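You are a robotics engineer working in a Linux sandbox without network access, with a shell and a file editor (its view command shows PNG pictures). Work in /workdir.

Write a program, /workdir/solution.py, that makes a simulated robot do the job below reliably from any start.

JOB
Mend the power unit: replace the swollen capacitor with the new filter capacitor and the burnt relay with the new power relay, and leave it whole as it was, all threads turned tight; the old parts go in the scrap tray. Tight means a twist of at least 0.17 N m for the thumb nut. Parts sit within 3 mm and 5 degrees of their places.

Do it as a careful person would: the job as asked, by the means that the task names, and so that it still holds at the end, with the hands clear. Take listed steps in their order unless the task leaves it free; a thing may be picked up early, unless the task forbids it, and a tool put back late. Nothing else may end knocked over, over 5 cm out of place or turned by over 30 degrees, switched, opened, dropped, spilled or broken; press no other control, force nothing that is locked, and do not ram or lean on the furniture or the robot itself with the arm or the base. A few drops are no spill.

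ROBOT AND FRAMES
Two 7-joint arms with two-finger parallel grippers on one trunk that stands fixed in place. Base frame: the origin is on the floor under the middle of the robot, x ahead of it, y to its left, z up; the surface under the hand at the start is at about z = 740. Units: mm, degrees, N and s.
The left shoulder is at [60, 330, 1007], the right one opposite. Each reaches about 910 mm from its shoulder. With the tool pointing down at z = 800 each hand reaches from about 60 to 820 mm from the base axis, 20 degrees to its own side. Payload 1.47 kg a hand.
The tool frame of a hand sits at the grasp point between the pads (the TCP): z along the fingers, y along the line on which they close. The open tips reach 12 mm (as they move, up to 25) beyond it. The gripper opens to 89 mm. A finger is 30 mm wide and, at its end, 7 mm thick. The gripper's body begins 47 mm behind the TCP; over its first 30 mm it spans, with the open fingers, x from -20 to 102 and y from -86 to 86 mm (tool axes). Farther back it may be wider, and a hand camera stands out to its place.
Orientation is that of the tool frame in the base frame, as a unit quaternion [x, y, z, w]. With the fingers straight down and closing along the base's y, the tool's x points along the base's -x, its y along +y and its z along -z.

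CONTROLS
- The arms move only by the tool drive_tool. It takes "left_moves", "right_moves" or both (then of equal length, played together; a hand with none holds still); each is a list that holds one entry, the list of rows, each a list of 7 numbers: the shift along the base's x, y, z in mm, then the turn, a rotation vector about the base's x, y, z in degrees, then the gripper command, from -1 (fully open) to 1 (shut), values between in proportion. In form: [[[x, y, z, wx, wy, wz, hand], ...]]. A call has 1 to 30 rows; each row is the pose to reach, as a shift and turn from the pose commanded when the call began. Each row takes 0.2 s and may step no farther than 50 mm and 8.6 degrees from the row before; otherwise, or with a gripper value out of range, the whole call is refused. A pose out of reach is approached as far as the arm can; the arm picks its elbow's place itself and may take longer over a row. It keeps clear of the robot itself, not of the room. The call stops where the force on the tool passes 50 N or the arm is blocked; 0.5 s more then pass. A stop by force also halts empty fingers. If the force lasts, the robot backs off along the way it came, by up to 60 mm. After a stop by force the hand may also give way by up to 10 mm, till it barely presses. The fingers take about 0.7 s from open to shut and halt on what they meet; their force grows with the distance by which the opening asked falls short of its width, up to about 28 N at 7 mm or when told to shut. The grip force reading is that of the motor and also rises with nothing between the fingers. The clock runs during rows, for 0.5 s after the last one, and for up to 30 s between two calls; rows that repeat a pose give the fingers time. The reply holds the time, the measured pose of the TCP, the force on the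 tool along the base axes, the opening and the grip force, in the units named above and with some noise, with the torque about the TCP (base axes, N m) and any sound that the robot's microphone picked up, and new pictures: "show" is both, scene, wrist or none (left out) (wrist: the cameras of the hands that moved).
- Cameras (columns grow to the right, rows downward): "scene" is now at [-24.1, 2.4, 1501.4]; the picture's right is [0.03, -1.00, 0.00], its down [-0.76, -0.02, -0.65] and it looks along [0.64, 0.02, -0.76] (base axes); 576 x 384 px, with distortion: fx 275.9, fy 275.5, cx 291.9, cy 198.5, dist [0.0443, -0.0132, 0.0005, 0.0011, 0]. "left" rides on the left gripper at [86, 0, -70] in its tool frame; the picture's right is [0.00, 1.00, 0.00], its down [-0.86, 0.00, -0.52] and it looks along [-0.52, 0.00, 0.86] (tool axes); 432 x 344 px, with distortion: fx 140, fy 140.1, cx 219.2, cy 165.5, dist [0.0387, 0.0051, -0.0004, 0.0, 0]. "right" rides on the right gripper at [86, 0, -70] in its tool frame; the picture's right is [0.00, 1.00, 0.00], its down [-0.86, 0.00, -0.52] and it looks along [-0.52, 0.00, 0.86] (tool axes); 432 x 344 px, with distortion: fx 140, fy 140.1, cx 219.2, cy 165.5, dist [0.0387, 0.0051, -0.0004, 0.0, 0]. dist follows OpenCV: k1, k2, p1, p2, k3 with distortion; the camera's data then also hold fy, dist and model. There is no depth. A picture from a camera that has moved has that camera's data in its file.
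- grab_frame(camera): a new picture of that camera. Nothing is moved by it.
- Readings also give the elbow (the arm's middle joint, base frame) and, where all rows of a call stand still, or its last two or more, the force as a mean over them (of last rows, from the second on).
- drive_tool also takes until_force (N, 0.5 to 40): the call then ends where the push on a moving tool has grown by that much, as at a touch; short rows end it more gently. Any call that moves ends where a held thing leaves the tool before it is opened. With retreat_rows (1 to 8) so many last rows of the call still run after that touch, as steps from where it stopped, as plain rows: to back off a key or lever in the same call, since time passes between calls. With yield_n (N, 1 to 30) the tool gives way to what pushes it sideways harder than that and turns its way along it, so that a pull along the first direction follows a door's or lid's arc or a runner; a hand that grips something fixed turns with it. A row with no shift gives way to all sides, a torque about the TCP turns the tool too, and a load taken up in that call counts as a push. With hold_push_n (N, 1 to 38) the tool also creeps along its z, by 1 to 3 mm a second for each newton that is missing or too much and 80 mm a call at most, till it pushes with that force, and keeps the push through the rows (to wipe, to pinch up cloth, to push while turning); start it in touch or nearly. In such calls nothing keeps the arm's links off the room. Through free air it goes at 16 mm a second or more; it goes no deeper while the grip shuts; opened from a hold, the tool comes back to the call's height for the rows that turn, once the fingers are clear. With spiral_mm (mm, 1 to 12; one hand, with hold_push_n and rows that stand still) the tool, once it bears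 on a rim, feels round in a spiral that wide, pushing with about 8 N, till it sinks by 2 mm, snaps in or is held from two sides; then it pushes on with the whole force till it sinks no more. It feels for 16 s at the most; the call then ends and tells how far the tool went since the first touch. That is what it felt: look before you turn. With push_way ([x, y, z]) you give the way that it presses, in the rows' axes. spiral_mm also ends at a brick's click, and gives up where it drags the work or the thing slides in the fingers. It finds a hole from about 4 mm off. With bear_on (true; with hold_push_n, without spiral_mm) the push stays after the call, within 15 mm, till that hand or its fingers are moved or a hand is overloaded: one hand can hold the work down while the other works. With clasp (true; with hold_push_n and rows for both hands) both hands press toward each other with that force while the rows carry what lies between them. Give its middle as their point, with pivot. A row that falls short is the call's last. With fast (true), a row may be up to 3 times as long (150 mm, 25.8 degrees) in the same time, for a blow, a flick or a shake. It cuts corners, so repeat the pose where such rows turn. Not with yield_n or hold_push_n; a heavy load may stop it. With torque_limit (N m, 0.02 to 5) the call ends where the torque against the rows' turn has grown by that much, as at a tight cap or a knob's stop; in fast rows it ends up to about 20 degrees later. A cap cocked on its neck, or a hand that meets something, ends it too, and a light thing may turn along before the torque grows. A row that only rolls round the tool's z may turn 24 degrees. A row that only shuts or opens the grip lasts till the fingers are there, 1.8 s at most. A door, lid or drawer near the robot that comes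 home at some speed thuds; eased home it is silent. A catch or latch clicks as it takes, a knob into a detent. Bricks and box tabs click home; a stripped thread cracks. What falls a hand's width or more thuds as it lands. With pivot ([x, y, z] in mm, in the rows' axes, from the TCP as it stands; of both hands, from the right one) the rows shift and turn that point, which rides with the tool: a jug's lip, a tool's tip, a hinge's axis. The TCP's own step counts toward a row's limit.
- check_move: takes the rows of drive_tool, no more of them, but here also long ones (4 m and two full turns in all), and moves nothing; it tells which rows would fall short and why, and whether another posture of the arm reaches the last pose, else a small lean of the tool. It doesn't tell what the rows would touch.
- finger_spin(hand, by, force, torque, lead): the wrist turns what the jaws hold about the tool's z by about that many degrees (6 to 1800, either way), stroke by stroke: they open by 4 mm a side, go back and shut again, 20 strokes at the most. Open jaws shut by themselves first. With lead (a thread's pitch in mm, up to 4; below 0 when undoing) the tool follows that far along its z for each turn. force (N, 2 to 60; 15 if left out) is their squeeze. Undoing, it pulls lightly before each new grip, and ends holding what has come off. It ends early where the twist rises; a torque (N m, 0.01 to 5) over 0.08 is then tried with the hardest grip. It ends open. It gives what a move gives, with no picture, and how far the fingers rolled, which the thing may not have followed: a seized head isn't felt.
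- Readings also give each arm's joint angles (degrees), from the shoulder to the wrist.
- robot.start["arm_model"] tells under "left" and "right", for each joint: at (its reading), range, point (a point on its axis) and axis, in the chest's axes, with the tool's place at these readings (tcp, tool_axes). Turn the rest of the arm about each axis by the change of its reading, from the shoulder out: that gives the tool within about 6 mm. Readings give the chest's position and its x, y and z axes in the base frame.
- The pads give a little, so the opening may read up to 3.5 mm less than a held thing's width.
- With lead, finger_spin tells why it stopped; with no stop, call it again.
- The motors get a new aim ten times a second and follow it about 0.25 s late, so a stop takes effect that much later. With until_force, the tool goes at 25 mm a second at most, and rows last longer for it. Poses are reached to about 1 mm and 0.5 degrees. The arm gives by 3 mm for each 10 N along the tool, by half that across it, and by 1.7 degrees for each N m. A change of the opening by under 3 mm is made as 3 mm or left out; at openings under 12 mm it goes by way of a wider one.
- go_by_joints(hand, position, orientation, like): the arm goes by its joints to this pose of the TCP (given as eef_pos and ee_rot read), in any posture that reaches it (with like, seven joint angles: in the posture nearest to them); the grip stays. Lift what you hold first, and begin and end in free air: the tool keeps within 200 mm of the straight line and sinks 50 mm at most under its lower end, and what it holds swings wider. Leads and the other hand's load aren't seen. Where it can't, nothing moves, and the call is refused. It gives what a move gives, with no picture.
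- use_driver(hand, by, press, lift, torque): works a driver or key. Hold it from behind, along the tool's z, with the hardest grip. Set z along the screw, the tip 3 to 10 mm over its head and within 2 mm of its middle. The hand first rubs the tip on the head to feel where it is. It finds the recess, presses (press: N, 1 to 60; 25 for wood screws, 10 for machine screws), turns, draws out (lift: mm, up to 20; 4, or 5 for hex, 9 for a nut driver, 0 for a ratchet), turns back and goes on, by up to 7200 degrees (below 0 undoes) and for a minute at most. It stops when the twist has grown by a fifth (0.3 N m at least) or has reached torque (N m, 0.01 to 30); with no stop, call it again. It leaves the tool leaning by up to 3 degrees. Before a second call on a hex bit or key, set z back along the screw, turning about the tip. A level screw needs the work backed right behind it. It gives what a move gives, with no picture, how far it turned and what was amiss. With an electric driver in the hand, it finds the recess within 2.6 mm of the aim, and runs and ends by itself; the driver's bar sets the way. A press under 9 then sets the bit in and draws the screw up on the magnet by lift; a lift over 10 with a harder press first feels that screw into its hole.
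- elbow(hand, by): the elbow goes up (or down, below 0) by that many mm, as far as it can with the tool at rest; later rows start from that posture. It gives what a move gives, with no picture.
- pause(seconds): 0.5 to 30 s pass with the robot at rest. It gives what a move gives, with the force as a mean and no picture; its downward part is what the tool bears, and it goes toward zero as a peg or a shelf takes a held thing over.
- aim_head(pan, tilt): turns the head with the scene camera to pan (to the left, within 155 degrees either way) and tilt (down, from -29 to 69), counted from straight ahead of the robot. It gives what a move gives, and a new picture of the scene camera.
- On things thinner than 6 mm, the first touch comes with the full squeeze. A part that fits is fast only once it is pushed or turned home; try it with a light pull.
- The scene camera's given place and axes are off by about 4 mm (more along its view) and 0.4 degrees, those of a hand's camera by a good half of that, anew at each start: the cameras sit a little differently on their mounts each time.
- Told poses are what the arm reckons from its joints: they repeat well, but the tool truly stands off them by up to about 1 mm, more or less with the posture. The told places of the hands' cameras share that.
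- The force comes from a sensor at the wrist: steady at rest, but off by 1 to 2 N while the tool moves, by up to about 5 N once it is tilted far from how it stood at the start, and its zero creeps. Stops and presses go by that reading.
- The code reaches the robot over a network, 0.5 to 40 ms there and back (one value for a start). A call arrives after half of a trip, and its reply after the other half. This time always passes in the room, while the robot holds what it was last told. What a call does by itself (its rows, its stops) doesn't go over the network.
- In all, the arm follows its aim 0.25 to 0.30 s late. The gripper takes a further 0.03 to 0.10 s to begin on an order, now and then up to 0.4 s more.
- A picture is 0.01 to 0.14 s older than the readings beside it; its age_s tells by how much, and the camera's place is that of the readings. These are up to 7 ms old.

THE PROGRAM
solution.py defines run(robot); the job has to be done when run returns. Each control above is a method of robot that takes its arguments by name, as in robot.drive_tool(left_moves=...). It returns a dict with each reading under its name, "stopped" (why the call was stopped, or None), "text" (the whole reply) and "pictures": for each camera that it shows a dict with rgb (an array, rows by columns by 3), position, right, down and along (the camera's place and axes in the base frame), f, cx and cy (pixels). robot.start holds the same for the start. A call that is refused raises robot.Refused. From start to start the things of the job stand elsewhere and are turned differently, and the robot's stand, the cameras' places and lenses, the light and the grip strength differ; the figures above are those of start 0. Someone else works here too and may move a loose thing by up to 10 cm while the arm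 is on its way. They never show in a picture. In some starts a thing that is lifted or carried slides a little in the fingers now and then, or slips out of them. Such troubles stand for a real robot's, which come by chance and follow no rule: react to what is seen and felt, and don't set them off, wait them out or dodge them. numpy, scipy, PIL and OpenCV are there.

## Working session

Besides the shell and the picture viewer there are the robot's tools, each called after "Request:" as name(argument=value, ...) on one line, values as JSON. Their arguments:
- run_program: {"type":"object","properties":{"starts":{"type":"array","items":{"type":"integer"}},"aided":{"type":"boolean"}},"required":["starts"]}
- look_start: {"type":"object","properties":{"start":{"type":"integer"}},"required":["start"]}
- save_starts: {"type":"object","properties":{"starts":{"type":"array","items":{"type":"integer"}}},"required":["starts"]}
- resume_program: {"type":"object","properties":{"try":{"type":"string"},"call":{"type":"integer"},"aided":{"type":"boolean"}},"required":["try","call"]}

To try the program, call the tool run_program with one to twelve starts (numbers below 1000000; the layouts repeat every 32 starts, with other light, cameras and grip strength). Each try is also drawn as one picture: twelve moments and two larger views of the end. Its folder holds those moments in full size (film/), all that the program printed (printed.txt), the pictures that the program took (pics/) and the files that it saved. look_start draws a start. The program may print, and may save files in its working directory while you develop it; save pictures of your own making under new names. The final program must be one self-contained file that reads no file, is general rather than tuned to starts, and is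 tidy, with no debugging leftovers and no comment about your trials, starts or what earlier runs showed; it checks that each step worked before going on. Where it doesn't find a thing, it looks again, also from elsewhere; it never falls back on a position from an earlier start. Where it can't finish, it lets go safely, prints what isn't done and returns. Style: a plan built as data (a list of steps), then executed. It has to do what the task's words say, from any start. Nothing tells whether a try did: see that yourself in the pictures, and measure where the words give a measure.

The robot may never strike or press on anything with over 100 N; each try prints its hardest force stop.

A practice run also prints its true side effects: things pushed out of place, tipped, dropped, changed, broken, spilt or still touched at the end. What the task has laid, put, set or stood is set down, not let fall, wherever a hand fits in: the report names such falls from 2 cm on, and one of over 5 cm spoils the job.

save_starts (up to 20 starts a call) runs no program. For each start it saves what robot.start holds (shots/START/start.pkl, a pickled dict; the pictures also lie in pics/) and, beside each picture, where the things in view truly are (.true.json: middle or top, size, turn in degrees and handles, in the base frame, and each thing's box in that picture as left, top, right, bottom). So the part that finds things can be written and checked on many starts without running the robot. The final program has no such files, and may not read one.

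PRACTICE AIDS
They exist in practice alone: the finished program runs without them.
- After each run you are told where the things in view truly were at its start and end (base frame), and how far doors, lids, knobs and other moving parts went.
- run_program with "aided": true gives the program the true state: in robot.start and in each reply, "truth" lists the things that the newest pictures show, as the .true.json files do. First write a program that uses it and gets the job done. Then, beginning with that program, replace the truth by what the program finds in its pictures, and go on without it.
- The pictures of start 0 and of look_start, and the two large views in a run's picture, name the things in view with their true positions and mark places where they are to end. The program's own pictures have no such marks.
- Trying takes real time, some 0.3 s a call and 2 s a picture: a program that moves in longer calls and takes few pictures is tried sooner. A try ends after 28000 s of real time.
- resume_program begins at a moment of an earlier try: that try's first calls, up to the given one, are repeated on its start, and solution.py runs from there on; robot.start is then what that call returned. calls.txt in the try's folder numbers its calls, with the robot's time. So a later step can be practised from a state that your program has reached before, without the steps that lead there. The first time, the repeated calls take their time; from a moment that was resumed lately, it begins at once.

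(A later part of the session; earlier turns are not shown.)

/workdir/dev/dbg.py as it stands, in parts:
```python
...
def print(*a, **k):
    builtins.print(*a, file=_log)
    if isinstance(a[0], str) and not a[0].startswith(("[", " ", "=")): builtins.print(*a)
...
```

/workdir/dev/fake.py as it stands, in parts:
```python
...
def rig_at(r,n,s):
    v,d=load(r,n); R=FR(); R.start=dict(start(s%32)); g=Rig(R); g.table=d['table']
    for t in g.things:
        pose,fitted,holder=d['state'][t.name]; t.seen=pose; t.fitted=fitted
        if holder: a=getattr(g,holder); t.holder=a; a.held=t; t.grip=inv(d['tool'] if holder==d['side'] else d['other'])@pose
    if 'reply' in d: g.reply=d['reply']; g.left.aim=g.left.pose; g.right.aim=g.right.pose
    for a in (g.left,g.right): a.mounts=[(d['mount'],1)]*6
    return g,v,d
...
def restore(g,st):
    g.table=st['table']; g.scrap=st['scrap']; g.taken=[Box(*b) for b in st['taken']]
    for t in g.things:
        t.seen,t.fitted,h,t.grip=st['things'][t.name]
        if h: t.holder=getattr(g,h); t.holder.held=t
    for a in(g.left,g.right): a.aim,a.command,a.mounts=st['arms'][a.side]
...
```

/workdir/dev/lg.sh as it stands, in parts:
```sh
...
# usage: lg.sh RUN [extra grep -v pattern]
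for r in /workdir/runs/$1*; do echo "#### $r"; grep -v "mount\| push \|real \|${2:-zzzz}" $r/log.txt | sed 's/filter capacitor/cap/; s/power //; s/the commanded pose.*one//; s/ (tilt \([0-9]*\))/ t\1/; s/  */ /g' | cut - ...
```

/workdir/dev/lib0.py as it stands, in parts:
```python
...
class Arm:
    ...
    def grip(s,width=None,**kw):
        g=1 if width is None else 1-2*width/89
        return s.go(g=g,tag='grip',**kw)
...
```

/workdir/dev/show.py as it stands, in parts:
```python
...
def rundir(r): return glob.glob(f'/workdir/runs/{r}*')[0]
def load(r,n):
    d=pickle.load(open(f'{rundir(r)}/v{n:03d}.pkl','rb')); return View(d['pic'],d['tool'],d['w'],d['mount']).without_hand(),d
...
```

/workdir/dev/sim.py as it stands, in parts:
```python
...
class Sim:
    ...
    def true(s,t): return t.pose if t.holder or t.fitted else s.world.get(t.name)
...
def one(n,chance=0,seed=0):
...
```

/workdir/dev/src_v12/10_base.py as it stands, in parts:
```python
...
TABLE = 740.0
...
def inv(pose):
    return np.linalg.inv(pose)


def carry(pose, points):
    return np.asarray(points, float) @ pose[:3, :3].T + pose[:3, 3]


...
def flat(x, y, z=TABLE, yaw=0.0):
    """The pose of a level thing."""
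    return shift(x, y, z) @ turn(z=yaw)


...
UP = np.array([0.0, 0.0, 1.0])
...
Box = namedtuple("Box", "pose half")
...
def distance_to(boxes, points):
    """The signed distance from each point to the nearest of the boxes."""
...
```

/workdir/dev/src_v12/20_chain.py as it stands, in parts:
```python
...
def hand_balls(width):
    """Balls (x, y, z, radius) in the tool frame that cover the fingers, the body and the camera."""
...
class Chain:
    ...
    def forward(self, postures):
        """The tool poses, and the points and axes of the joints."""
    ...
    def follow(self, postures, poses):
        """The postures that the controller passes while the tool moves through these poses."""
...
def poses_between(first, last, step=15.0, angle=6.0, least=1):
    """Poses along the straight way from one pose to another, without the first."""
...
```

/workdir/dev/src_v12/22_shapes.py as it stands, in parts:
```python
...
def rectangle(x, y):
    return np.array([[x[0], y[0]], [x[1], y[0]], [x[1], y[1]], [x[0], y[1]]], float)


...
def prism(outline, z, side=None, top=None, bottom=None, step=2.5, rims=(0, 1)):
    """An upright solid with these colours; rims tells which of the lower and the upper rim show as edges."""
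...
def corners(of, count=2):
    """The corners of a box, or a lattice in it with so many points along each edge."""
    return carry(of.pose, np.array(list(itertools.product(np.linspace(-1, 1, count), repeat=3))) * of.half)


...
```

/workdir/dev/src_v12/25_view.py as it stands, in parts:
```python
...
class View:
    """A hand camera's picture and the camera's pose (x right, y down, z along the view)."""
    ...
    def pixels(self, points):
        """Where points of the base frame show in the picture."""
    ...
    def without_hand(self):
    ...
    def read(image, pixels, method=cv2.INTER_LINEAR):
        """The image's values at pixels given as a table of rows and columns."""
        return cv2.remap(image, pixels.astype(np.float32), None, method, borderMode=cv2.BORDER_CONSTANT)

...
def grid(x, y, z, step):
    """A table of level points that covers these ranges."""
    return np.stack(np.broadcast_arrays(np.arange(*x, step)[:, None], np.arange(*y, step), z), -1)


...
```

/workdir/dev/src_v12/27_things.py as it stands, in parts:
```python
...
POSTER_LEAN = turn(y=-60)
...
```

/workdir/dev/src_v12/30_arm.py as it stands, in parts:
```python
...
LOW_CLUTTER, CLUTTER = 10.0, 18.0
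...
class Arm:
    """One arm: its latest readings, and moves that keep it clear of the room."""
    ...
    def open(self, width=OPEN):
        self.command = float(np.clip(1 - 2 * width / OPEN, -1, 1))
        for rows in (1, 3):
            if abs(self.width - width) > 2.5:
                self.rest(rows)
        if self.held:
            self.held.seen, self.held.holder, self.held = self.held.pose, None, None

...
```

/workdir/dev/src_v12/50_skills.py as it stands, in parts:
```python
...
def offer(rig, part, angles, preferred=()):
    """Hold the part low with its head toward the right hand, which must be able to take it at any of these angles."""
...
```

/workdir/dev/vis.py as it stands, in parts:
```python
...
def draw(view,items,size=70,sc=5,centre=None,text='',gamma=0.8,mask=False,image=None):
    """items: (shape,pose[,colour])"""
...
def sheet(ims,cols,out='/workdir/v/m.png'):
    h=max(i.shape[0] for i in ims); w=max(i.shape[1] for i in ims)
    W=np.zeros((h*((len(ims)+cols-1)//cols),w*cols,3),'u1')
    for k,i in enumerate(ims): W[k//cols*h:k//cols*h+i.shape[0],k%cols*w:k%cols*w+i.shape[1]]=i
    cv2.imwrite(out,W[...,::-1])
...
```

```bash
cd /workdir; cat > /tmp/drift.py <<'E'
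import glob,pickle,numpy as np
from scipy.spatial.transform import Rotation as Rot
R=[]
for f in sorted(glob.glob('runs/06[45]_*/v*.pkl')+glob.glob('runs/05[79]_*/v*.pkl')):
    d=pickle.load(open(f,'rb')); aim=d['full']['arms'][d['side']][0]; p=d['tool']
    R.append((np.linalg.norm((aim-p)[:3,3]),np.degrees(Rot.from_matrix(aim[:3,:3].T@p[:3,:3]).magnitude()),f))
A=np.array([r[:2] for r in R]); print(len(A),np.percentile(A,[50,90,99,99.8],axis=0))
for k in (0,1):
    for r in sorted(R,key=lambda r:-r[k])[:8]: print("%.1f %.1f %s"%r)
E
python3 /tmp/drift.py; sed -n '360,392p' runs/065_start430/calls.txt | cut -c1-260
```

```text
1670 [[0.45677245 0.22049101]
 [0.92762236 0.3423765 ]
 [2.24451553 0.47247042]
 [2.60274378 4.51622531]]
2.8 0.2 runs/064_start418/v027.pkl
2.8 0.2 runs/065_start432/v027.pkl
2.8 0.3 runs/064_start418/v028.pkl
2.6 0.3 runs/065_start436/v031.pkl
2.6 0.2 runs/064_start418/v029.pkl
2.5 0.2 runs/065_start434/v040.pkl
2.4 0.2 runs/064_start423/v029.pkl
2.4 0.3 runs/065_start436/v030.pkl
2.2 4.8 runs/065_start430/v039.pkl
2.0 4.7 runs/065_start430/v037.pkl
2.3 4.7 runs/065_start430/v035.pkl
1.9 4.6 runs/065_start430/v038.pkl
2.0 4.4 runs/065_start430/v036.pkl
0.3 0.8 runs/059_start393/v014.pkl
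0.5 0.6 runs/059_start393/v016.pkl
0.6 0.6 runs/059_start415/v019.pkl
360 698.2 s grab_frame
361 699.4 s drive_tool
362 700.5 s drive_tool
363 702.5 s drive_tool
364 704.2 s drive_tool
365 705.1 s drive_tool
366 706.7 s drive_tool
367 708.4 s drive_tool
368 709.4 s drive_tool
369 710.3 s drive_tool
370 712.0 s drive_tool
371 713.2 s drive_tool
372 714.2 s drive_tool
373 716.0 s drive_tool
374 716.9 s drive_tool
375 718.0 s drive_tool
376 719.7 s drive_tool
377 720.8 s drive_tool
378 721.8 s drive_tool
379 723.5 s drive_tool
380 724.5 s drive_tool
381 725.5 s drive_tool
382 727.3 s drive_tool
383 728.4 s drive_tool
384 729.3 s drive_tool
385 731.0 s drive_tool
386 731.9 s drive_tool
387 734.3 s drive_tool
388 735.2 s drive_tool
389 735.9 s drive_tool
390 735.9 s grab_frame
391 737.2 s drive_tool
392 738.6 s drive_tool
```

```bash
cd /workdir; cat dev/show.py | head -40; grep -h "spares holder" -A12 shots/14/pics/000_scene.true.json | head -30; python3 - <<'E'
import json,glob
for f in glob.glob('/workdir/shots/14/pics/*.true.json'):
    for t in json.load(open(f))['things']:
        if 'holder' in t['name']: print(t)
E
python3 dev/show.py 065_start430 8 10 11 12 13 14
```

```text
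# usage: show.py run n[:size] ...   draws saved views with the fits made in them
from vis import *
SH={'power_u':UNIT,'scrap_t':TRAY,'poster':POSTER,'thumb_n':NUT,'guard':GUARD,'swollen':OLD_CAPACITOR,'burnt_r':OLD_RELAY,'filter_':CAPACITOR,'power_r':RELAY}
def rundir(r): return glob.glob(f'/workdir/runs/{r}*')[0]
def load(r,n):
    d=pickle.load(open(f'{rundir(r)}/v{n:03d}.pkl','rb')); return View(d['pic'],d['tool'],d['w'],d['mount']).without_hand(),d
if __name__=='__main__':
    ims=[]; r=None
    for a in sys.argv[1:]:
        if '_' in a: r=a; continue
        p=a.split(':'); n=int(p[0]); v,d=load(r,n)
        items=[(SH[f.split('/')[-1][5:-4]],pickle.load(open(f,'rb'))[1]) for f in sorted(glob.glob(f'{rundir(r)}/f{n:03d}_*'))]
        items=[i for i in items if i[1] is not None]; items.sort(key=lambda i:len(i[0].edges) if i[0] is not UNIT else 1e5)
        if len(p)>1:
            size=int(p[1]); c=(float(p[2]),float(p[3])) if len(p)>2 else None if items else (216,180)
            ims.append(draw(v,items,size,400/size,centre=c,text=f'{r} {n}'))
        else: ims.append(draw(v,items,(432,344),1.25,centre=(216,172),text=f'{r} {n}'))
    sheet(ims,3 if any(':' not in a and '_' not in a for a in sys.argv[1:]) else 4)
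{"time_s": 0.0, "things": [{"name": "vented guard", "centre": [665.0, 82.0, 795.0], "size": [56.0, 116.0, 56.0], "yaw": -90.0, "tilt": 0, "foot_top_z": [767.0, 823.0], "box": [287, 177, 307, 212]}, {"name": "filter capacitor", "centre": [626.0, 407.0, 755.0], "size": [30.0, 30.0, 44.0], "yaw": -47.0, "tilt": 90, "foot_top_z": [740.0, 770.0], "box": [203, 196, 217, 207]}, {"name": "power relay", "centre": [770.0, 262.0, 753.0], "size": [26.0, 26.0, 38.0], "yaw": -54.0, "tilt": 90, "foot_top_z": [740.0, 766.0], "box": [251, 174, 262, 185]}, {"name": "thumb nut", "centre": [665.0, 82.0, 829.0], "size": [22.0, 22.0, 13.0], "yaw": -90.0, "tilt": 0, "foot_top_z": [823.0, 836.0], "box": [294, 185, 300, 190]}, {"name": "burnt relay", "centre": [634.0, 82.0, 788.0], "size": [26.0, 26.0, 38.0], "yaw": -90.0, "tilt": 0, "foot_top_z": [769.0, 807.0], "box": [292, 195, 300, 207]}, {"name": "psu scrap", "top": [672.0, -65.0, 744.0], "size": [124.0, 94.0], "yaw": 28.0}, {"name": "scrap tray", "centre": [672.0, -65.0, 751.0], "size": [130.0, 100.0, 22.0], "yaw": 28.0, "tilt": 0, "foot_top_z": [740.0, 762.0], "box": [317, 192, 354, 221]}, {"name": "spares holder", "centre": [630.0, 288.0, 747.0], "size": [72.0, 124.0, 15.0], "yaw": -91.0, "tilt": 0, "foot_top_z": [740.0, 755.0], "box": [228, 193, 255, 219]}, {"name": "power unit", "centre": [665.0, 130.0, 785.0], "size": [190.0, 134.0, 90.0], "yaw": -90.0, "tilt": 0, "foot_top_z": [740.0, 830.0], "box": [256, 183, 311, 218]}, {"name": "microfibre cloth", "centre": [623.0, -462.0, 853.0], "corners": [[716.0, -372.0, 853.0], [530.0, -365.0, 853.0], [524.0, -550.0, 853.0], [710.0, -557.0, 853.0]], "top_z": 855.0, "own_corners": [[530.0, -365.0, 853.0], [524.0, -550.0, 853.0], [710.0, -557.0, 853.0], [716.0, -372.0, 853.0]], "lies_open": 1.0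, "box": [428, 184, 509, 236]}]}
{'name': 'spares holder', 'centre': [630.0, 288.0, 747.0], 'size': [72.0, 124.0, 15.0], 'yaw': -91.0, 'tilt': 0, 'foot_top_z': [740.0, 755.0], 'box': [228, 193, 255, 219]}
{'name': 'spares holder', 'centre': [630.0, 288.0, 747.0], 'size': [72.0, 124.0, 15.0], 'yaw': -91.0, 'tilt': 0, 'foot_top_z': [740.0, 755.0], 'box': [327, 165, 377, 200]}
{'name': 'spares holder', 'centre': [630.0, 288.0, 747.0], 'size': [72.0, 124.0, 15.0], 'yaw': -91.0, 'tilt': 0, 'foot_top_z': [740.0, 755.0], 'box': [195, 169, 218, 201]}
```

View /workdir/v/m.png

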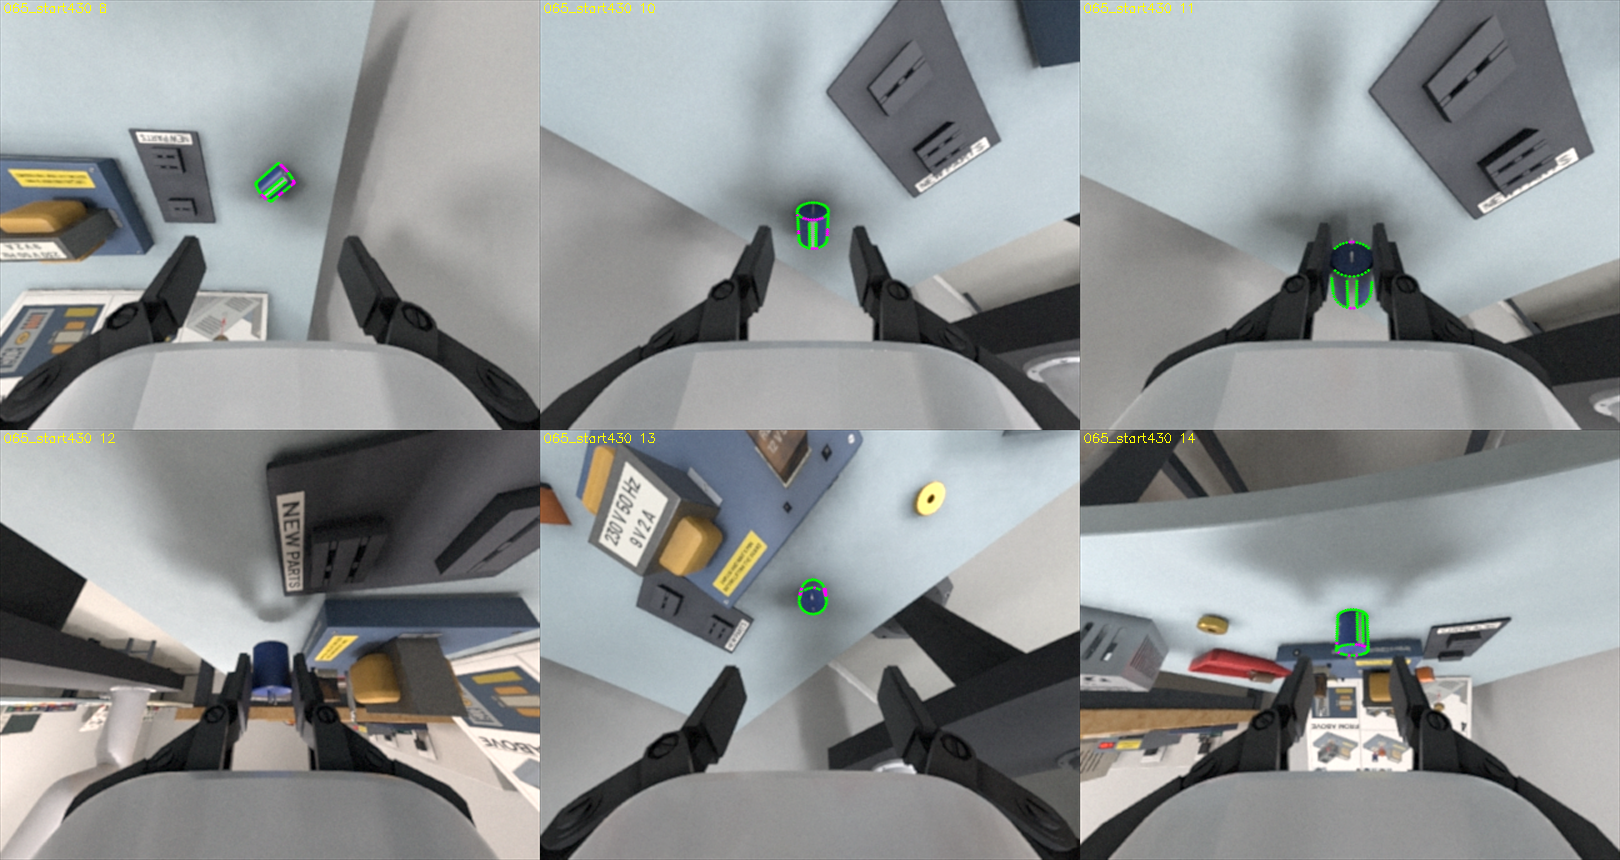

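```bash
cd /workdir; cat > dev/clr.py <<'E'
# least height of the load's / fingers' lowest point over the holder's footprint in carries (planned paths)
import sys
src=open('/workdir/dev/sim.py').read().split('if __name__=="__main__"')[0]
exec(src)
if len(sys.argv)>2: LOW_CLUTTER=float(sys.argv[2])
_p=Sim.passed
def passed(s,a,path):
    _p(s,a,path); arm=getattr(s.rig,a)
    if not s.holder or not s.rig.table: return
    fr=sys._getframe(); names=[]
    while fr: names.append(fr.f_code.co_name); fr=fr.f_back
    if "travel" not in names: return
    fine=np.vstack([np.linspace(x,y,3) for x,y in zip(path,path[1:])]); tools=arm.chain.forward(fine)[0]
    hb=hand_balls(arm.width); P=[(tools[:,None,:3,:3]@hb[:,:3,None])[...,0]+tools[:,None,:3,3]-hb[:,3:]*UP]
    if arm.held:
        c=corners(arm.held.bounds[0],4)
        if arm.held.is_round: c[:,:2]*=np.minimum(1,arm.held.width/2/np.maximum(np.linalg.norm(c[:,:2],axis=1,keepdims=True),1e-6))
        P.append(np.array([carry(t@arm.held.grip,c) for t in tools]))
    for k,p in enumerate(P):
        p=p.reshape(-1,3); q=p.copy(); q[:,2]=TABLE+2; on=distance_to(s.holder,q)<0
        if on.any():
            key=(s.where[:18],a[0],"load" if k else "hand"); s.low[key]=min(s.low.get(key,99),round(p[on,2].min()-TABLE))
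Sim.passed=passed
for n in eval(sys.argv[1]):
    Sim.low={}; s=one(n); print("   LOW",{k:v for k,v in s.low.items() if v<26})
E
(python3 dev/clr.py "[14,18]" > /tmp/a.txt &  python3 dev/clr.py "[20,10]" > /tmp/b.txt; wait); cat /tmp/a.txt /tmp/b.txt | grep "start\|LOW"; awk '/== plug in the filter/,/== pull the burnt/' runs/065_start434/log.txt | grep -v "mount\| push \|traced" | sed 's/filter capacitor/cap/; s/the commanded pose.*one//; s/  */ /g' | cut -c1-150 | head -24
```

```text
--- start 14 seed 0
   LOW {('plug in the power ', 'l', 'load'): 25}
--- start 18 seed 0
   LOW {('plug in the filter', 'l', 'load'): 21}
--- start 20 seed 0
   LOW {('plug in the filter', 'l', 'hand'): 24}
--- start 10 seed 0
   LOW {}
== plug in the cap [101 308s]
[108 318s] v8 spot cap at [609.7 267.1 754.7] yaw 177.1 tilt 90 [1.31, 1.31, 1.31] 1.2s
[112 322s] v9 spot cap at [609.5 267.7 754.3] yaw 177.2 tilt 90 [1.41, 1.39, 1.38] 1.3s
 feel pick_up short 11.5
[116 329s] shut left 29.6 grip 27.6 [ 0.1 -0.4 3.6]
[117 330s] drive_tool {} stopped in row 4 (left hand): the held thing left the tool; z 806.5 w 0.0
plug in the cap: the filter capacitor slipped out of the left hand
[124 337s] v10 spot cap at [610.3 291.5 754.8] yaw -178.1 tilt 90 [1.48, 1.47, 1.42] 1.9s
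[127 341s] v11 spot cap at [610.9 291.8 754.8] yaw -179.5 tilt 90 [1.59, 1.58, 1.58] 1.6s
[131 346s] v12 spot cap at [610.8 291.6 755.2] yaw 180.0 tilt 91 [1.52, 1.52, 1.5] 1.7s
[135 353s] shut left 29.6 grip 28.1 [-0.5 0.4 4.6]
plug in the cap: the filter capacitor has swung round between the fingers
 feel set_down short 16.1
[149 372s] v14 spot cap at [489. 101.9 761.8] yaw 76.3 tilt 180 [1.62, 1.51, 1.32] 1.2s
[156 380s] v15 spot cap at [487.9 102.6 762.6] yaw -173.1 tilt 180 [1.78, 1.78, 1.77] 1.4s
[159 384s] v16 spot cap at [487.3 101.6 762.7] yaw 85.0 tilt 180 [1.8, 1.8, 1.8] 1.4s
[162 388s] v17 spot cap at [487.5 102.3 762.4] yaw -82.8 tilt 180 [1.79, 1.78, 1.77] 1.3s
[166 394s] shut left 29.6 grip 27.9 [ 0.4 -0.1 0.6]
[169 396s] v18 held cap moved [-0.2 0. 0.9] [0. 0.7 0. ] ERR
 pick left ('tip', array([-1.5, 35.9, -4.7]))
 carried in 2 calls: least x over edge 85, top 47
 feel set_down short 15.1
[181 418s] v19 spot cap at [469.7 115.3 757.2] yaw -179.8 tilt 98 [1.52, 1.5, 1.49] 1.2s
[186 426s] v20 spot cap at [469.8 115.3 754.7] yaw 179.0 tilt 90 [1.56, 1.56, 1.48] 1.2s
```

```bash
cd /workdir; cat dev/fake.py; sed -n '115,119p' runs/065_start430/calls.txt; ls runs/065_start430 | grep -v "^[vf][0-9]" | head -30
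```

```text
from show import *
class FR:
    class Refused(Exception): pass
def rig_at(r,n,s):
    v,d=load(r,n); R=FR(); R.start=dict(start(s%32)); g=Rig(R); g.table=d['table']
    for t in g.things:
        pose,fitted,holder=d['state'][t.name]; t.seen=pose; t.fitted=fitted
        if holder: a=getattr(g,holder); t.holder=a; a.held=t; t.grip=inv(d['tool'] if holder==d['side'] else d['other'])@pose
    if 'reply' in d: g.reply=d['reply']; g.left.aim=g.left.pose; g.right.aim=g.right.pose
    for a in (g.left,g.right): a.mounts=[(d['mount'],1)]*6
    return g,v,d
def why(arm,*poses,width=None):
    f=arm.chain.postures(poses[0],arm.joints); way=[p for a,b in zip(poses,poses[1:]) for p in poses_between(a,b,25,10)]
    P=arm.chain.follow(f,[poses[0]]+way); room=arm.rig.room(); hand=arm.balls(width)
    for q in P[::4]:
        m,r=arm.chain.balls(q,hand); r=r+arm.LINK_MARGIN*(np.arange(len(r))<10); G=np.array([(distance_to([b],m)-r).min(0) for b in room]); k=np.unravel_index(G.argmin(),G.shape)
        print(np.round(q[-1]),'play %.0f gap %.0f box %d ball %d'%(arm.chain.play(q).min(),G.min(),k[0],k[1]))
def restore(g,st):
    g.table=st['table']; g.scrap=st['scrap']; g.taken=[Box(*b) for b in st['taken']]
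    for t in g.things:
        t.seen,t.fitted,h,t.grip=st['things'][t.name]
        if h: t.holder=getattr(g,h); t.holder.held=t
    for a in(g.left,g.right): a.aim,a.command,a.mounts=st['arms'][a.side]
def rig_from(r,name):
    st=pickle.load(open(f'{rundir(r)}/{name}.pkl','rb')); s=int(rundir(r).split('start')[-1]); R=FR(); R.start=dict(start(s%32)); g=Rig(R); g.reply=st['reply']; restore(g,st)
    g.overview=[load(r,n)[0] for n in st['overview']]; return g
115 332.5 s grab_frame
116 340.6 s drive_tool
117 342.8 s drive_tool
118 343.9 s drive_tool
119 344.6 s drive_tool
calls.txt
film
film.png
log.txt
pics
printed.txt
solution.py
step00.pkl
step01.pkl
step02.pkl
step03.pkl
step04.pkl
step05.pkl
step06.pkl
step07.pkl
step08.pkl
step09.pkl
step10.pkl
step11.pkl
trouble120.pkl
trouble385.pkl
```

```bash
cd /workdir/dev; cat > /tmp/c.py <<'E'
from fake import *
np.set_printoptions(precision=0,suppress=True,linewidth=200)
g,v,d=rig_at('065_start430',11,430); restore(g,d['full']); g.reply=d['full']['reply']
p=g.pieces['filter capacitor']; p.purpose='use'
H=flat(630,288,yaw=-91)
def mv(s,*goals,step=30,**k):
    poses=[pose for a,b in zip((s.aim,)+goals,goals) for pose in poses_between(a,b,step,7.5)]
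    q=s.chain.follow(s.joints,poses)[0]
    for t,j in zip(poses,q):
        c=carry(t@p.grip@p.bounds[0].pose,(0,0,0)); cc=corners(Box(t@p.grip@p.bounds[0].pose,p.bounds[0].half)); hb=hand_balls(30); b=carry(t,hb[:,:3])
        print(c-(0,0,740),carry(inv(H),c)[:2],'low %.0f hand %.0f'%(cc[:,2].min()-740,(b[:,2]-hb[:,3]).min()-740),j)
    raise SystemExit
Arm.move=mv
offer(g,p,(0,90,180,270))
E
PYTHONPATH=. python3 /tmp/c.py
```

```text
Traceback (most recent call last):
  File "/tmp/c.py", line 1, in <module>
    from fake import *
  File "/workdir/dev/fake.py", line 1, in <module>
    from show import *
  File "/workdir/dev/show.py", line 2, in <module>
    from vis import *
  File "/workdir/dev/vis.py", line 2, in <module>
    import sys,glob,pickle,numpy as np,cv2
ModuleNotFoundError: No module named 'cv2'
```

```bash
cd /workdir/dev; PYTHONPATH=.:$PYTHONPATH python3 /tmp/c.py
```

```text
[633. 407.  43.] [-119.    1.] low 27 hand 31 [  5.  36. -13.  97.  10.  48. -59.]
[637. 406.  45.] [-118.    5.] low 30 hand 33 [  5.  36. -13.  96.  10.  49. -59.]
[637. 406.  45.] [-118.    5.] low 30 hand 33 [  5.  36. -13.  96.  10.  49. -59.]
[637. 406.  45.] [-118.    5.] low 30 hand 33 [  5.  36. -13.  96.  10.  49. -59.]
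[634. 397.  44.] [-109.    2.] low 29 hand 32 [  6.  37. -14.  94.  11.  52. -54.]
[631. 388.  41.] [-100.   -0.] low 25 hand 27 [  7.  38. -14.  93.  13.  54. -48.]
[629. 379.  40.] [-91.  -3.] low 23 hand 25 [  7.  40. -15.  91.  14.  57. -43.]
[626. 371.  42.] [-83.  -5.] low 24 hand 26 [  8.  40. -15.  89.  15.  59. -38.]
[623. 362.  43.] [-74.  -8.] low 25 hand 26 [  8.  41. -16.  88.  17.  62. -33.]
[621. 353.  45.] [-65. -10.] low 26 hand 27 [  8.  42. -16.  87.  18.  64. -28.]
[618. 344.  47.] [-56. -13.] low 27 hand 27 [  8.  42. -16.  86.  20.  66. -24.]
[616. 335.  48.] [-47. -15.] low 28 hand 28 [  8.  42. -17.  85.  22.  67. -19.]
[613. 326.  50.] [-38. -18.] low 29 hand 28 [  9.  42. -17.  85.  24.  69. -14.]
[610. 317.  52.] [-29. -20.] low 30 hand 29 [  9.  42. -17.  85.  25.  70.  -9.]
[608. 309.  53.] [-20. -23.] low 32 hand 29 [  9.  42. -17.  85.  27.  71.  -5.]
[605. 300.  55.] [-11. -25.] low 33 hand 30 [  9.  42. -18.  86.  29.  71.   0.]
[602. 291.  54.] [ -2. -28.] low 32 hand 28 [  9.  41. -18.  87.  31.  71.   4.]
[600. 282.  51.] [  6. -30.] low 28 hand 24 [ 10.  41. -18.  89.  34.  70.   9.]
[597. 273.  50.] [ 15. -33.] low 27 hand 23 [ 10.  41. -18.  91.  36.  70.  13.]
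[595. 264.  52.] [ 24. -35.] low 28 hand 24 [ 11.  40. -18.  93.  38.  69.  17.]
[592. 255.  53.] [ 33. -38.] low 30 hand 25 [ 11.  38. -19.  95.  40.  68.  22.]
[589. 247.  55.] [ 42. -40.] low 31 hand 26 [ 12.  37. -19.  97.  42.  67.  26.]
[587. 238.  57.] [ 51. -43.] low 33 hand 27 [ 13.  36. -19. 100.  45.  66.  30.]
[584. 229.  58.] [ 60. -45.] low 35 hand 29 [ 14.  34. -19. 103.  47.  64.  34.]
[578. 221.  60.] [ 68. -51.] low 37 hand 30 [ 15.  32. -20. 106.  49.  62.  38.]
[569. 214.  62.] [ 75. -60.] low 39 hand 32 [ 16.  29. -20. 111.  52.  60.  41.]
[563. 206.  63.] [ 83. -66.] low 41 hand 34 [ 17.  27. -20. 114.  54.  58.  45.]
[560. 197.  65.] [ 92. -68.] low 42 hand 35 [ 18.  25. -20. 117.  57.  55.  49.]
[560. 197.  65.] [ 92. -68.] low 42 hand 35 [ 18.  25. -20. 117.  57.  55.  49.]
[560. 197.  65.] [ 92. -68.] low 42 hand 35 [ 18.  25. -20. 117.  57.  55.  49.]
[560. 197.  68.] [ 92. -68.] low 45 hand 38 [ 18.  25. -20. 117.  56.  56.  50.]
[560. 197.  75.] [ 92. -68.] low 52 hand 45 [ 18.  24. -20. 117.  56.  56.  50.]
```

```bash
cd /workdir; awk '/== plug in the filter/,/== screw/' runs/065_start436/log.txt | grep -v "mount\| push \|traced\|touch\|sweep\|sockets\|real" | sed 's/filter capacitor/cap/; s/the commanded pose.*one//; s/  */ /g' | cut -c1-110 | head -60 | grep -v "unit\|tray\|burnt"; cat > /tmp/h.py <<'E'
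from fake import *
ims=[]
for n in map(int,sys.argv[2:]):
    v,d=load(sys.argv[1],n)
    ims.append(draw(v,[(prism(rectangle((-36,36),(-62,62)),(0,5)),flat(527,345,yaw=-108))],(432,344),1.25,centre=(216,172),text=f'{n}'))
sheet(ims,3)
E
cd dev; PYTHONPATH=.:$PYTHONPATH python3 /tmp/h.py 065_start436 9 10 11 21 22 23
```

```text
== plug in the cap [91 299s]
[97 308s] v8 spot cap at [496.8 283.4 754.3] yaw 31.3 tilt 90 [1.28, 1.28, 1.21] 1.1s
[104 317s] v9 spot cap at [498.1 283.7 754.3] yaw 30.1 tilt 89 [1.31, 1.3, 1.3] 1.3s
[108 325s] shut left 29.3 grip 27.7 [0.5 0.2 4. ]
[111 327s] v10 held cap moved [-0.6 -0. -0.3] [-0. 1.7 0. ] ERR
 pick left ('use', array([ -1.3, 0.3, -149.6]))
[115 336s] v11 held cap moved [-0.1 -0. -0.1] [-0. -0.5 0. ] ERR
 key True 0.7
[124 347s] v12 held cap moved [ 0.8 -0.3 -0.9] [0. 0. 0.1] ERR
[128 352s] shut right 29.9 grip 28.2 [-0.5 -0.3 -0.4]
 carried in 8 calls: least x over edge 119, top 90
[144 372s] v13 held cap moved [-0.2 0. 0.6] [-0. -0.4 0. ] ERR
[162 397s] drive_tool {'heard': 'snap'} None z 820.5 w 29.9
 [163 399s] let go xyh [ 0.2 1. -0.2] rot [ 0.8 -1.1 -0.6] F [1.8 1.5 0.1] T [-10. 0. 10.] []
[175 412s] shut right 26.0 grip 28.7 [0.2 0.4 0.4]
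[176 414s] drive_tool {'heard': 'pop'} None z 826.0 w 26.0
 carried in 8 calls: least x over edge 150, top 81
 feel set_down short 16.3
== plug in the power relay [197 437s]
[203 446s] v17 spot power relay at [655.6 312.9 753.7] yaw -38.7 tilt 90 [1.58, 1.58, 1.41] 0.8s
[212 458s] v18 spot power relay at [657.2 312.8 754.7] yaw -38.6 tilt 90 [1.59, 1.59, 1.59] 0.8s
[216 464s] shut left 26.0 grip 28.1 [ 0.6 -0.1 -0.2]
[219 466s] v19 held power relay moved [-0.2 0. 0.5] [ 0. 0. -0.] ERR
 pick left ('use', array([ -0.6, -0.5, 141.4]))
 carried in 2 calls: least x over edge 99, top 75
[224 479s] v20 held power relay moved [-0.3 -0. 0.1] [-0. 0.2 -0. ] ERR
 key False 0.0
[231 490s] v21 held power relay moved [ 0.9 0.1 -1.2] [ 0. -0.4 0.1] ERR
 key True 0.0
[232 491s] v21 held power relay moved [ 0.9 0.1 -1.2] [ 0. -0.4 0.1] ERR
[236 496s] shut right 26.0 grip 27.7 [ 0.5 -0.5 0. ]
 carried in 8 calls: least x over edge 100, top 87
[253 515s] v22 held power relay moved [-0.1 0. 0.7] [-0. 3. 0.] ERR
[270 537s] drive_tool {'heard': 'snap'} None z 815.1 w 26.0
 [271 539s] let go xyh [ 0.7 0.2 -0.6] rot [ 0.5 -0.5 0.1] F [ 1.4 1.9 -2.6] T [ 60. -150. 50.] []
== put the guard back [274 543s]
[285 561s] v23 spot guard at [474.3 -20.2 767.7] yaw -90.1 tilt 0 [1.34, 1.34, 1.34] 2.6s
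[289 566s] v24 spot guard at [473.8 -20. 768. ] yaw -90.0 tilt 0 [1.3, 1.3, 1.29] 2.7s
[293 575s] shut left 56.1 grip 27.4 [0.8 0.3 0.1]
 pick left ('use', array([0. , 0.1, 0. ]))
[296 581s] go_by_joints {} stopped (left hand): the held thing left the tool; z 820.6 w 0.0
 carried in 2 calls: least x over edge 100, top 60
put the guard back: the guard slipped out of the left hand
[307 598s] v25 spot guard at [511.5 -14.3 768.3] yaw -85.4 tilt 0 [1.4, 1.4, 1.4] 5.4s
[314 615s] v26 spot guard at [511.7 -15.6 768. ] yaw -85.4 tilt 0 [1.32, 1.32, 1.32] 4.2s
[318 623s] v27 spot guard at [511.4 -15.2 767.9] yaw -85.4 tilt 0 [1.26, 1.26, 1.26] 5.0s
[322 637s] shut left 56.1 grip 27.8 [ 0.7 0. -0.1]
 pick left ('use', array([0. , 0.2, 4.7]))
 carried in 8 calls: least x over edge 142, top 127
[333 649s] v28 held guard moved [-0.1 -0. 0.4] [ 0.1 -0. 0. ] ERR
```

View /workdir/v/m.png

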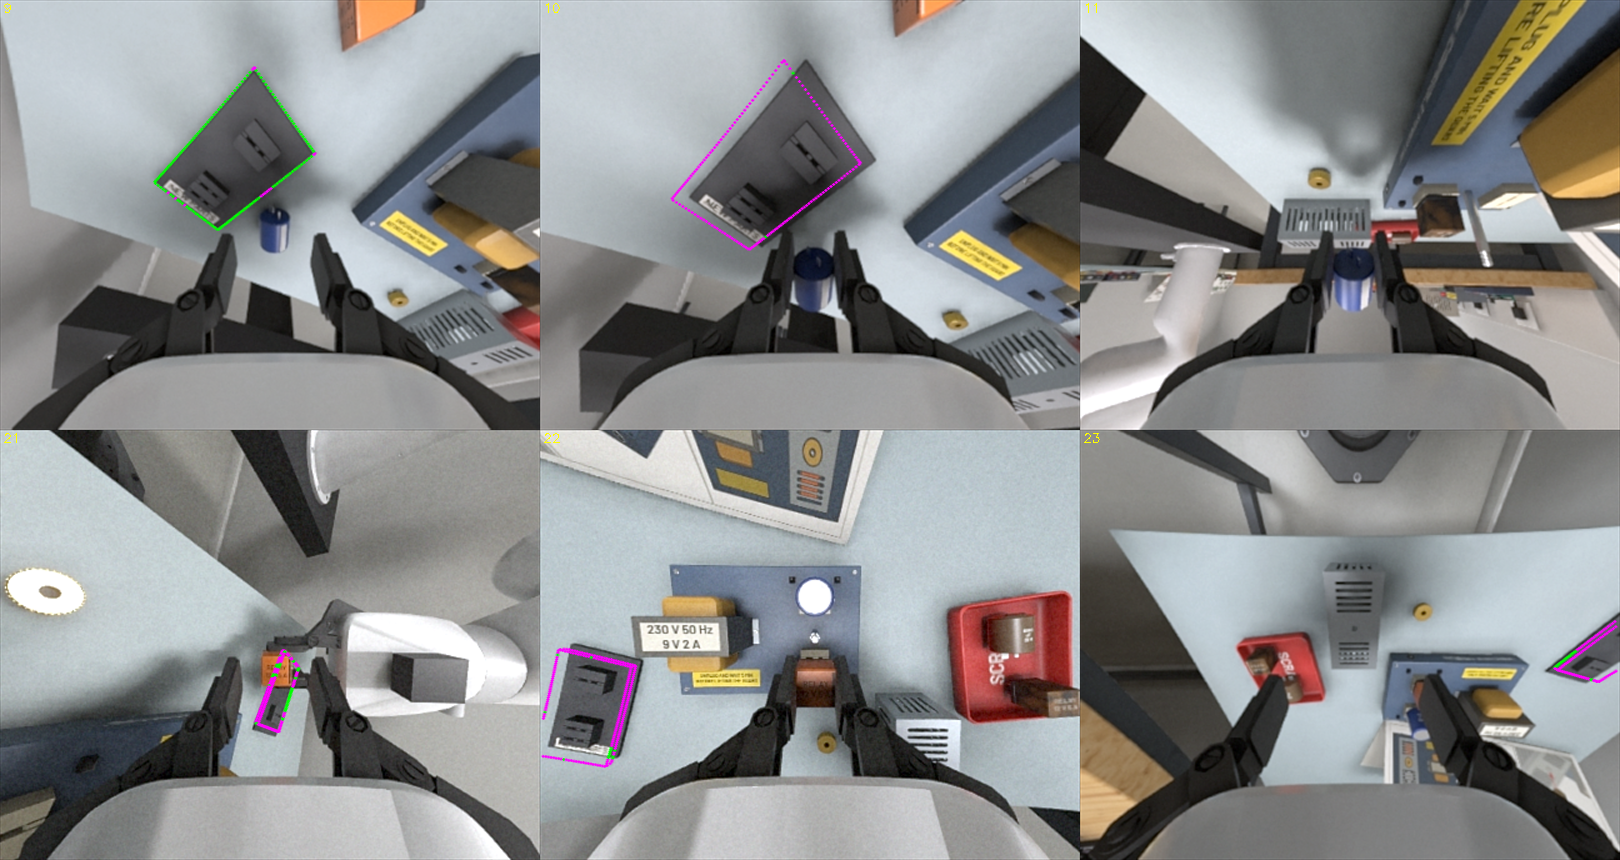

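```bash
cd /workdir; cat > /tmp/p.py <<'E'
from fake import *
best=[]
for r in ('065_start427','065_start428','065_start430','065_start433','065_start437','065_start438','064_start418','064_start419','064_start421'):
    for f in sorted(glob.glob(rundir(r)+'/v0*.pkl')):
        d=pickle.load(open(f,'rb')); P=d['state']['poster'][0]
        if P is None: continue
        v=View(d['pic'],d['tool'],d['w'],d['mount']).without_hand()
        pts=carry(P@POSTER_LEAN,grid((0,297),(-210,210),0,15))
        px=v.pixels(pts); c=v.read(v.clear,px); 
        area=np.abs(np.cross(np.diff(px,axis=0)[:,:-1],np.diff(px,axis=1)[:-1]))
        best.append((np.sqrt(area[c[:-1,:-1]>.5]).sum()*(carry(inv(v.pose),pts)[...,2].min()>20),f,P))
best.sort(key=lambda b:-b[0]); ims=[]
for s,f,P in best[:2]:
    d=pickle.load(open(f,'rb')); v=View(d['pic'],d['tool'],d['w'],d['mount'])
    pts=carry(P@POSTER_LEAN,grid((0,297),(-210,210),0,.55))[::-1,::-1]
    ims.append(v.read(d['pic']['rgb'],v.pixels(pts),cv2.INTER_CUBIC)[...,::-1]); print(f,s)
cv2.imwrite('/workdir/v/m.png',np.hstack(ims))
E
cd dev; PYTHONPATH=.:$PYTHONPATH python3 /tmp/p.py 2>&1 | tail -3
```

```text
  area=np.abs(np.cross(np.diff(px,axis=0)[:,:-1],np.diff(px,axis=1)[:-1]))
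/workdir/runs/065_start437/v003.pkl 2528.180474620575
/workdir/runs/065_start437/v011.pkl 2280.079508549945
```

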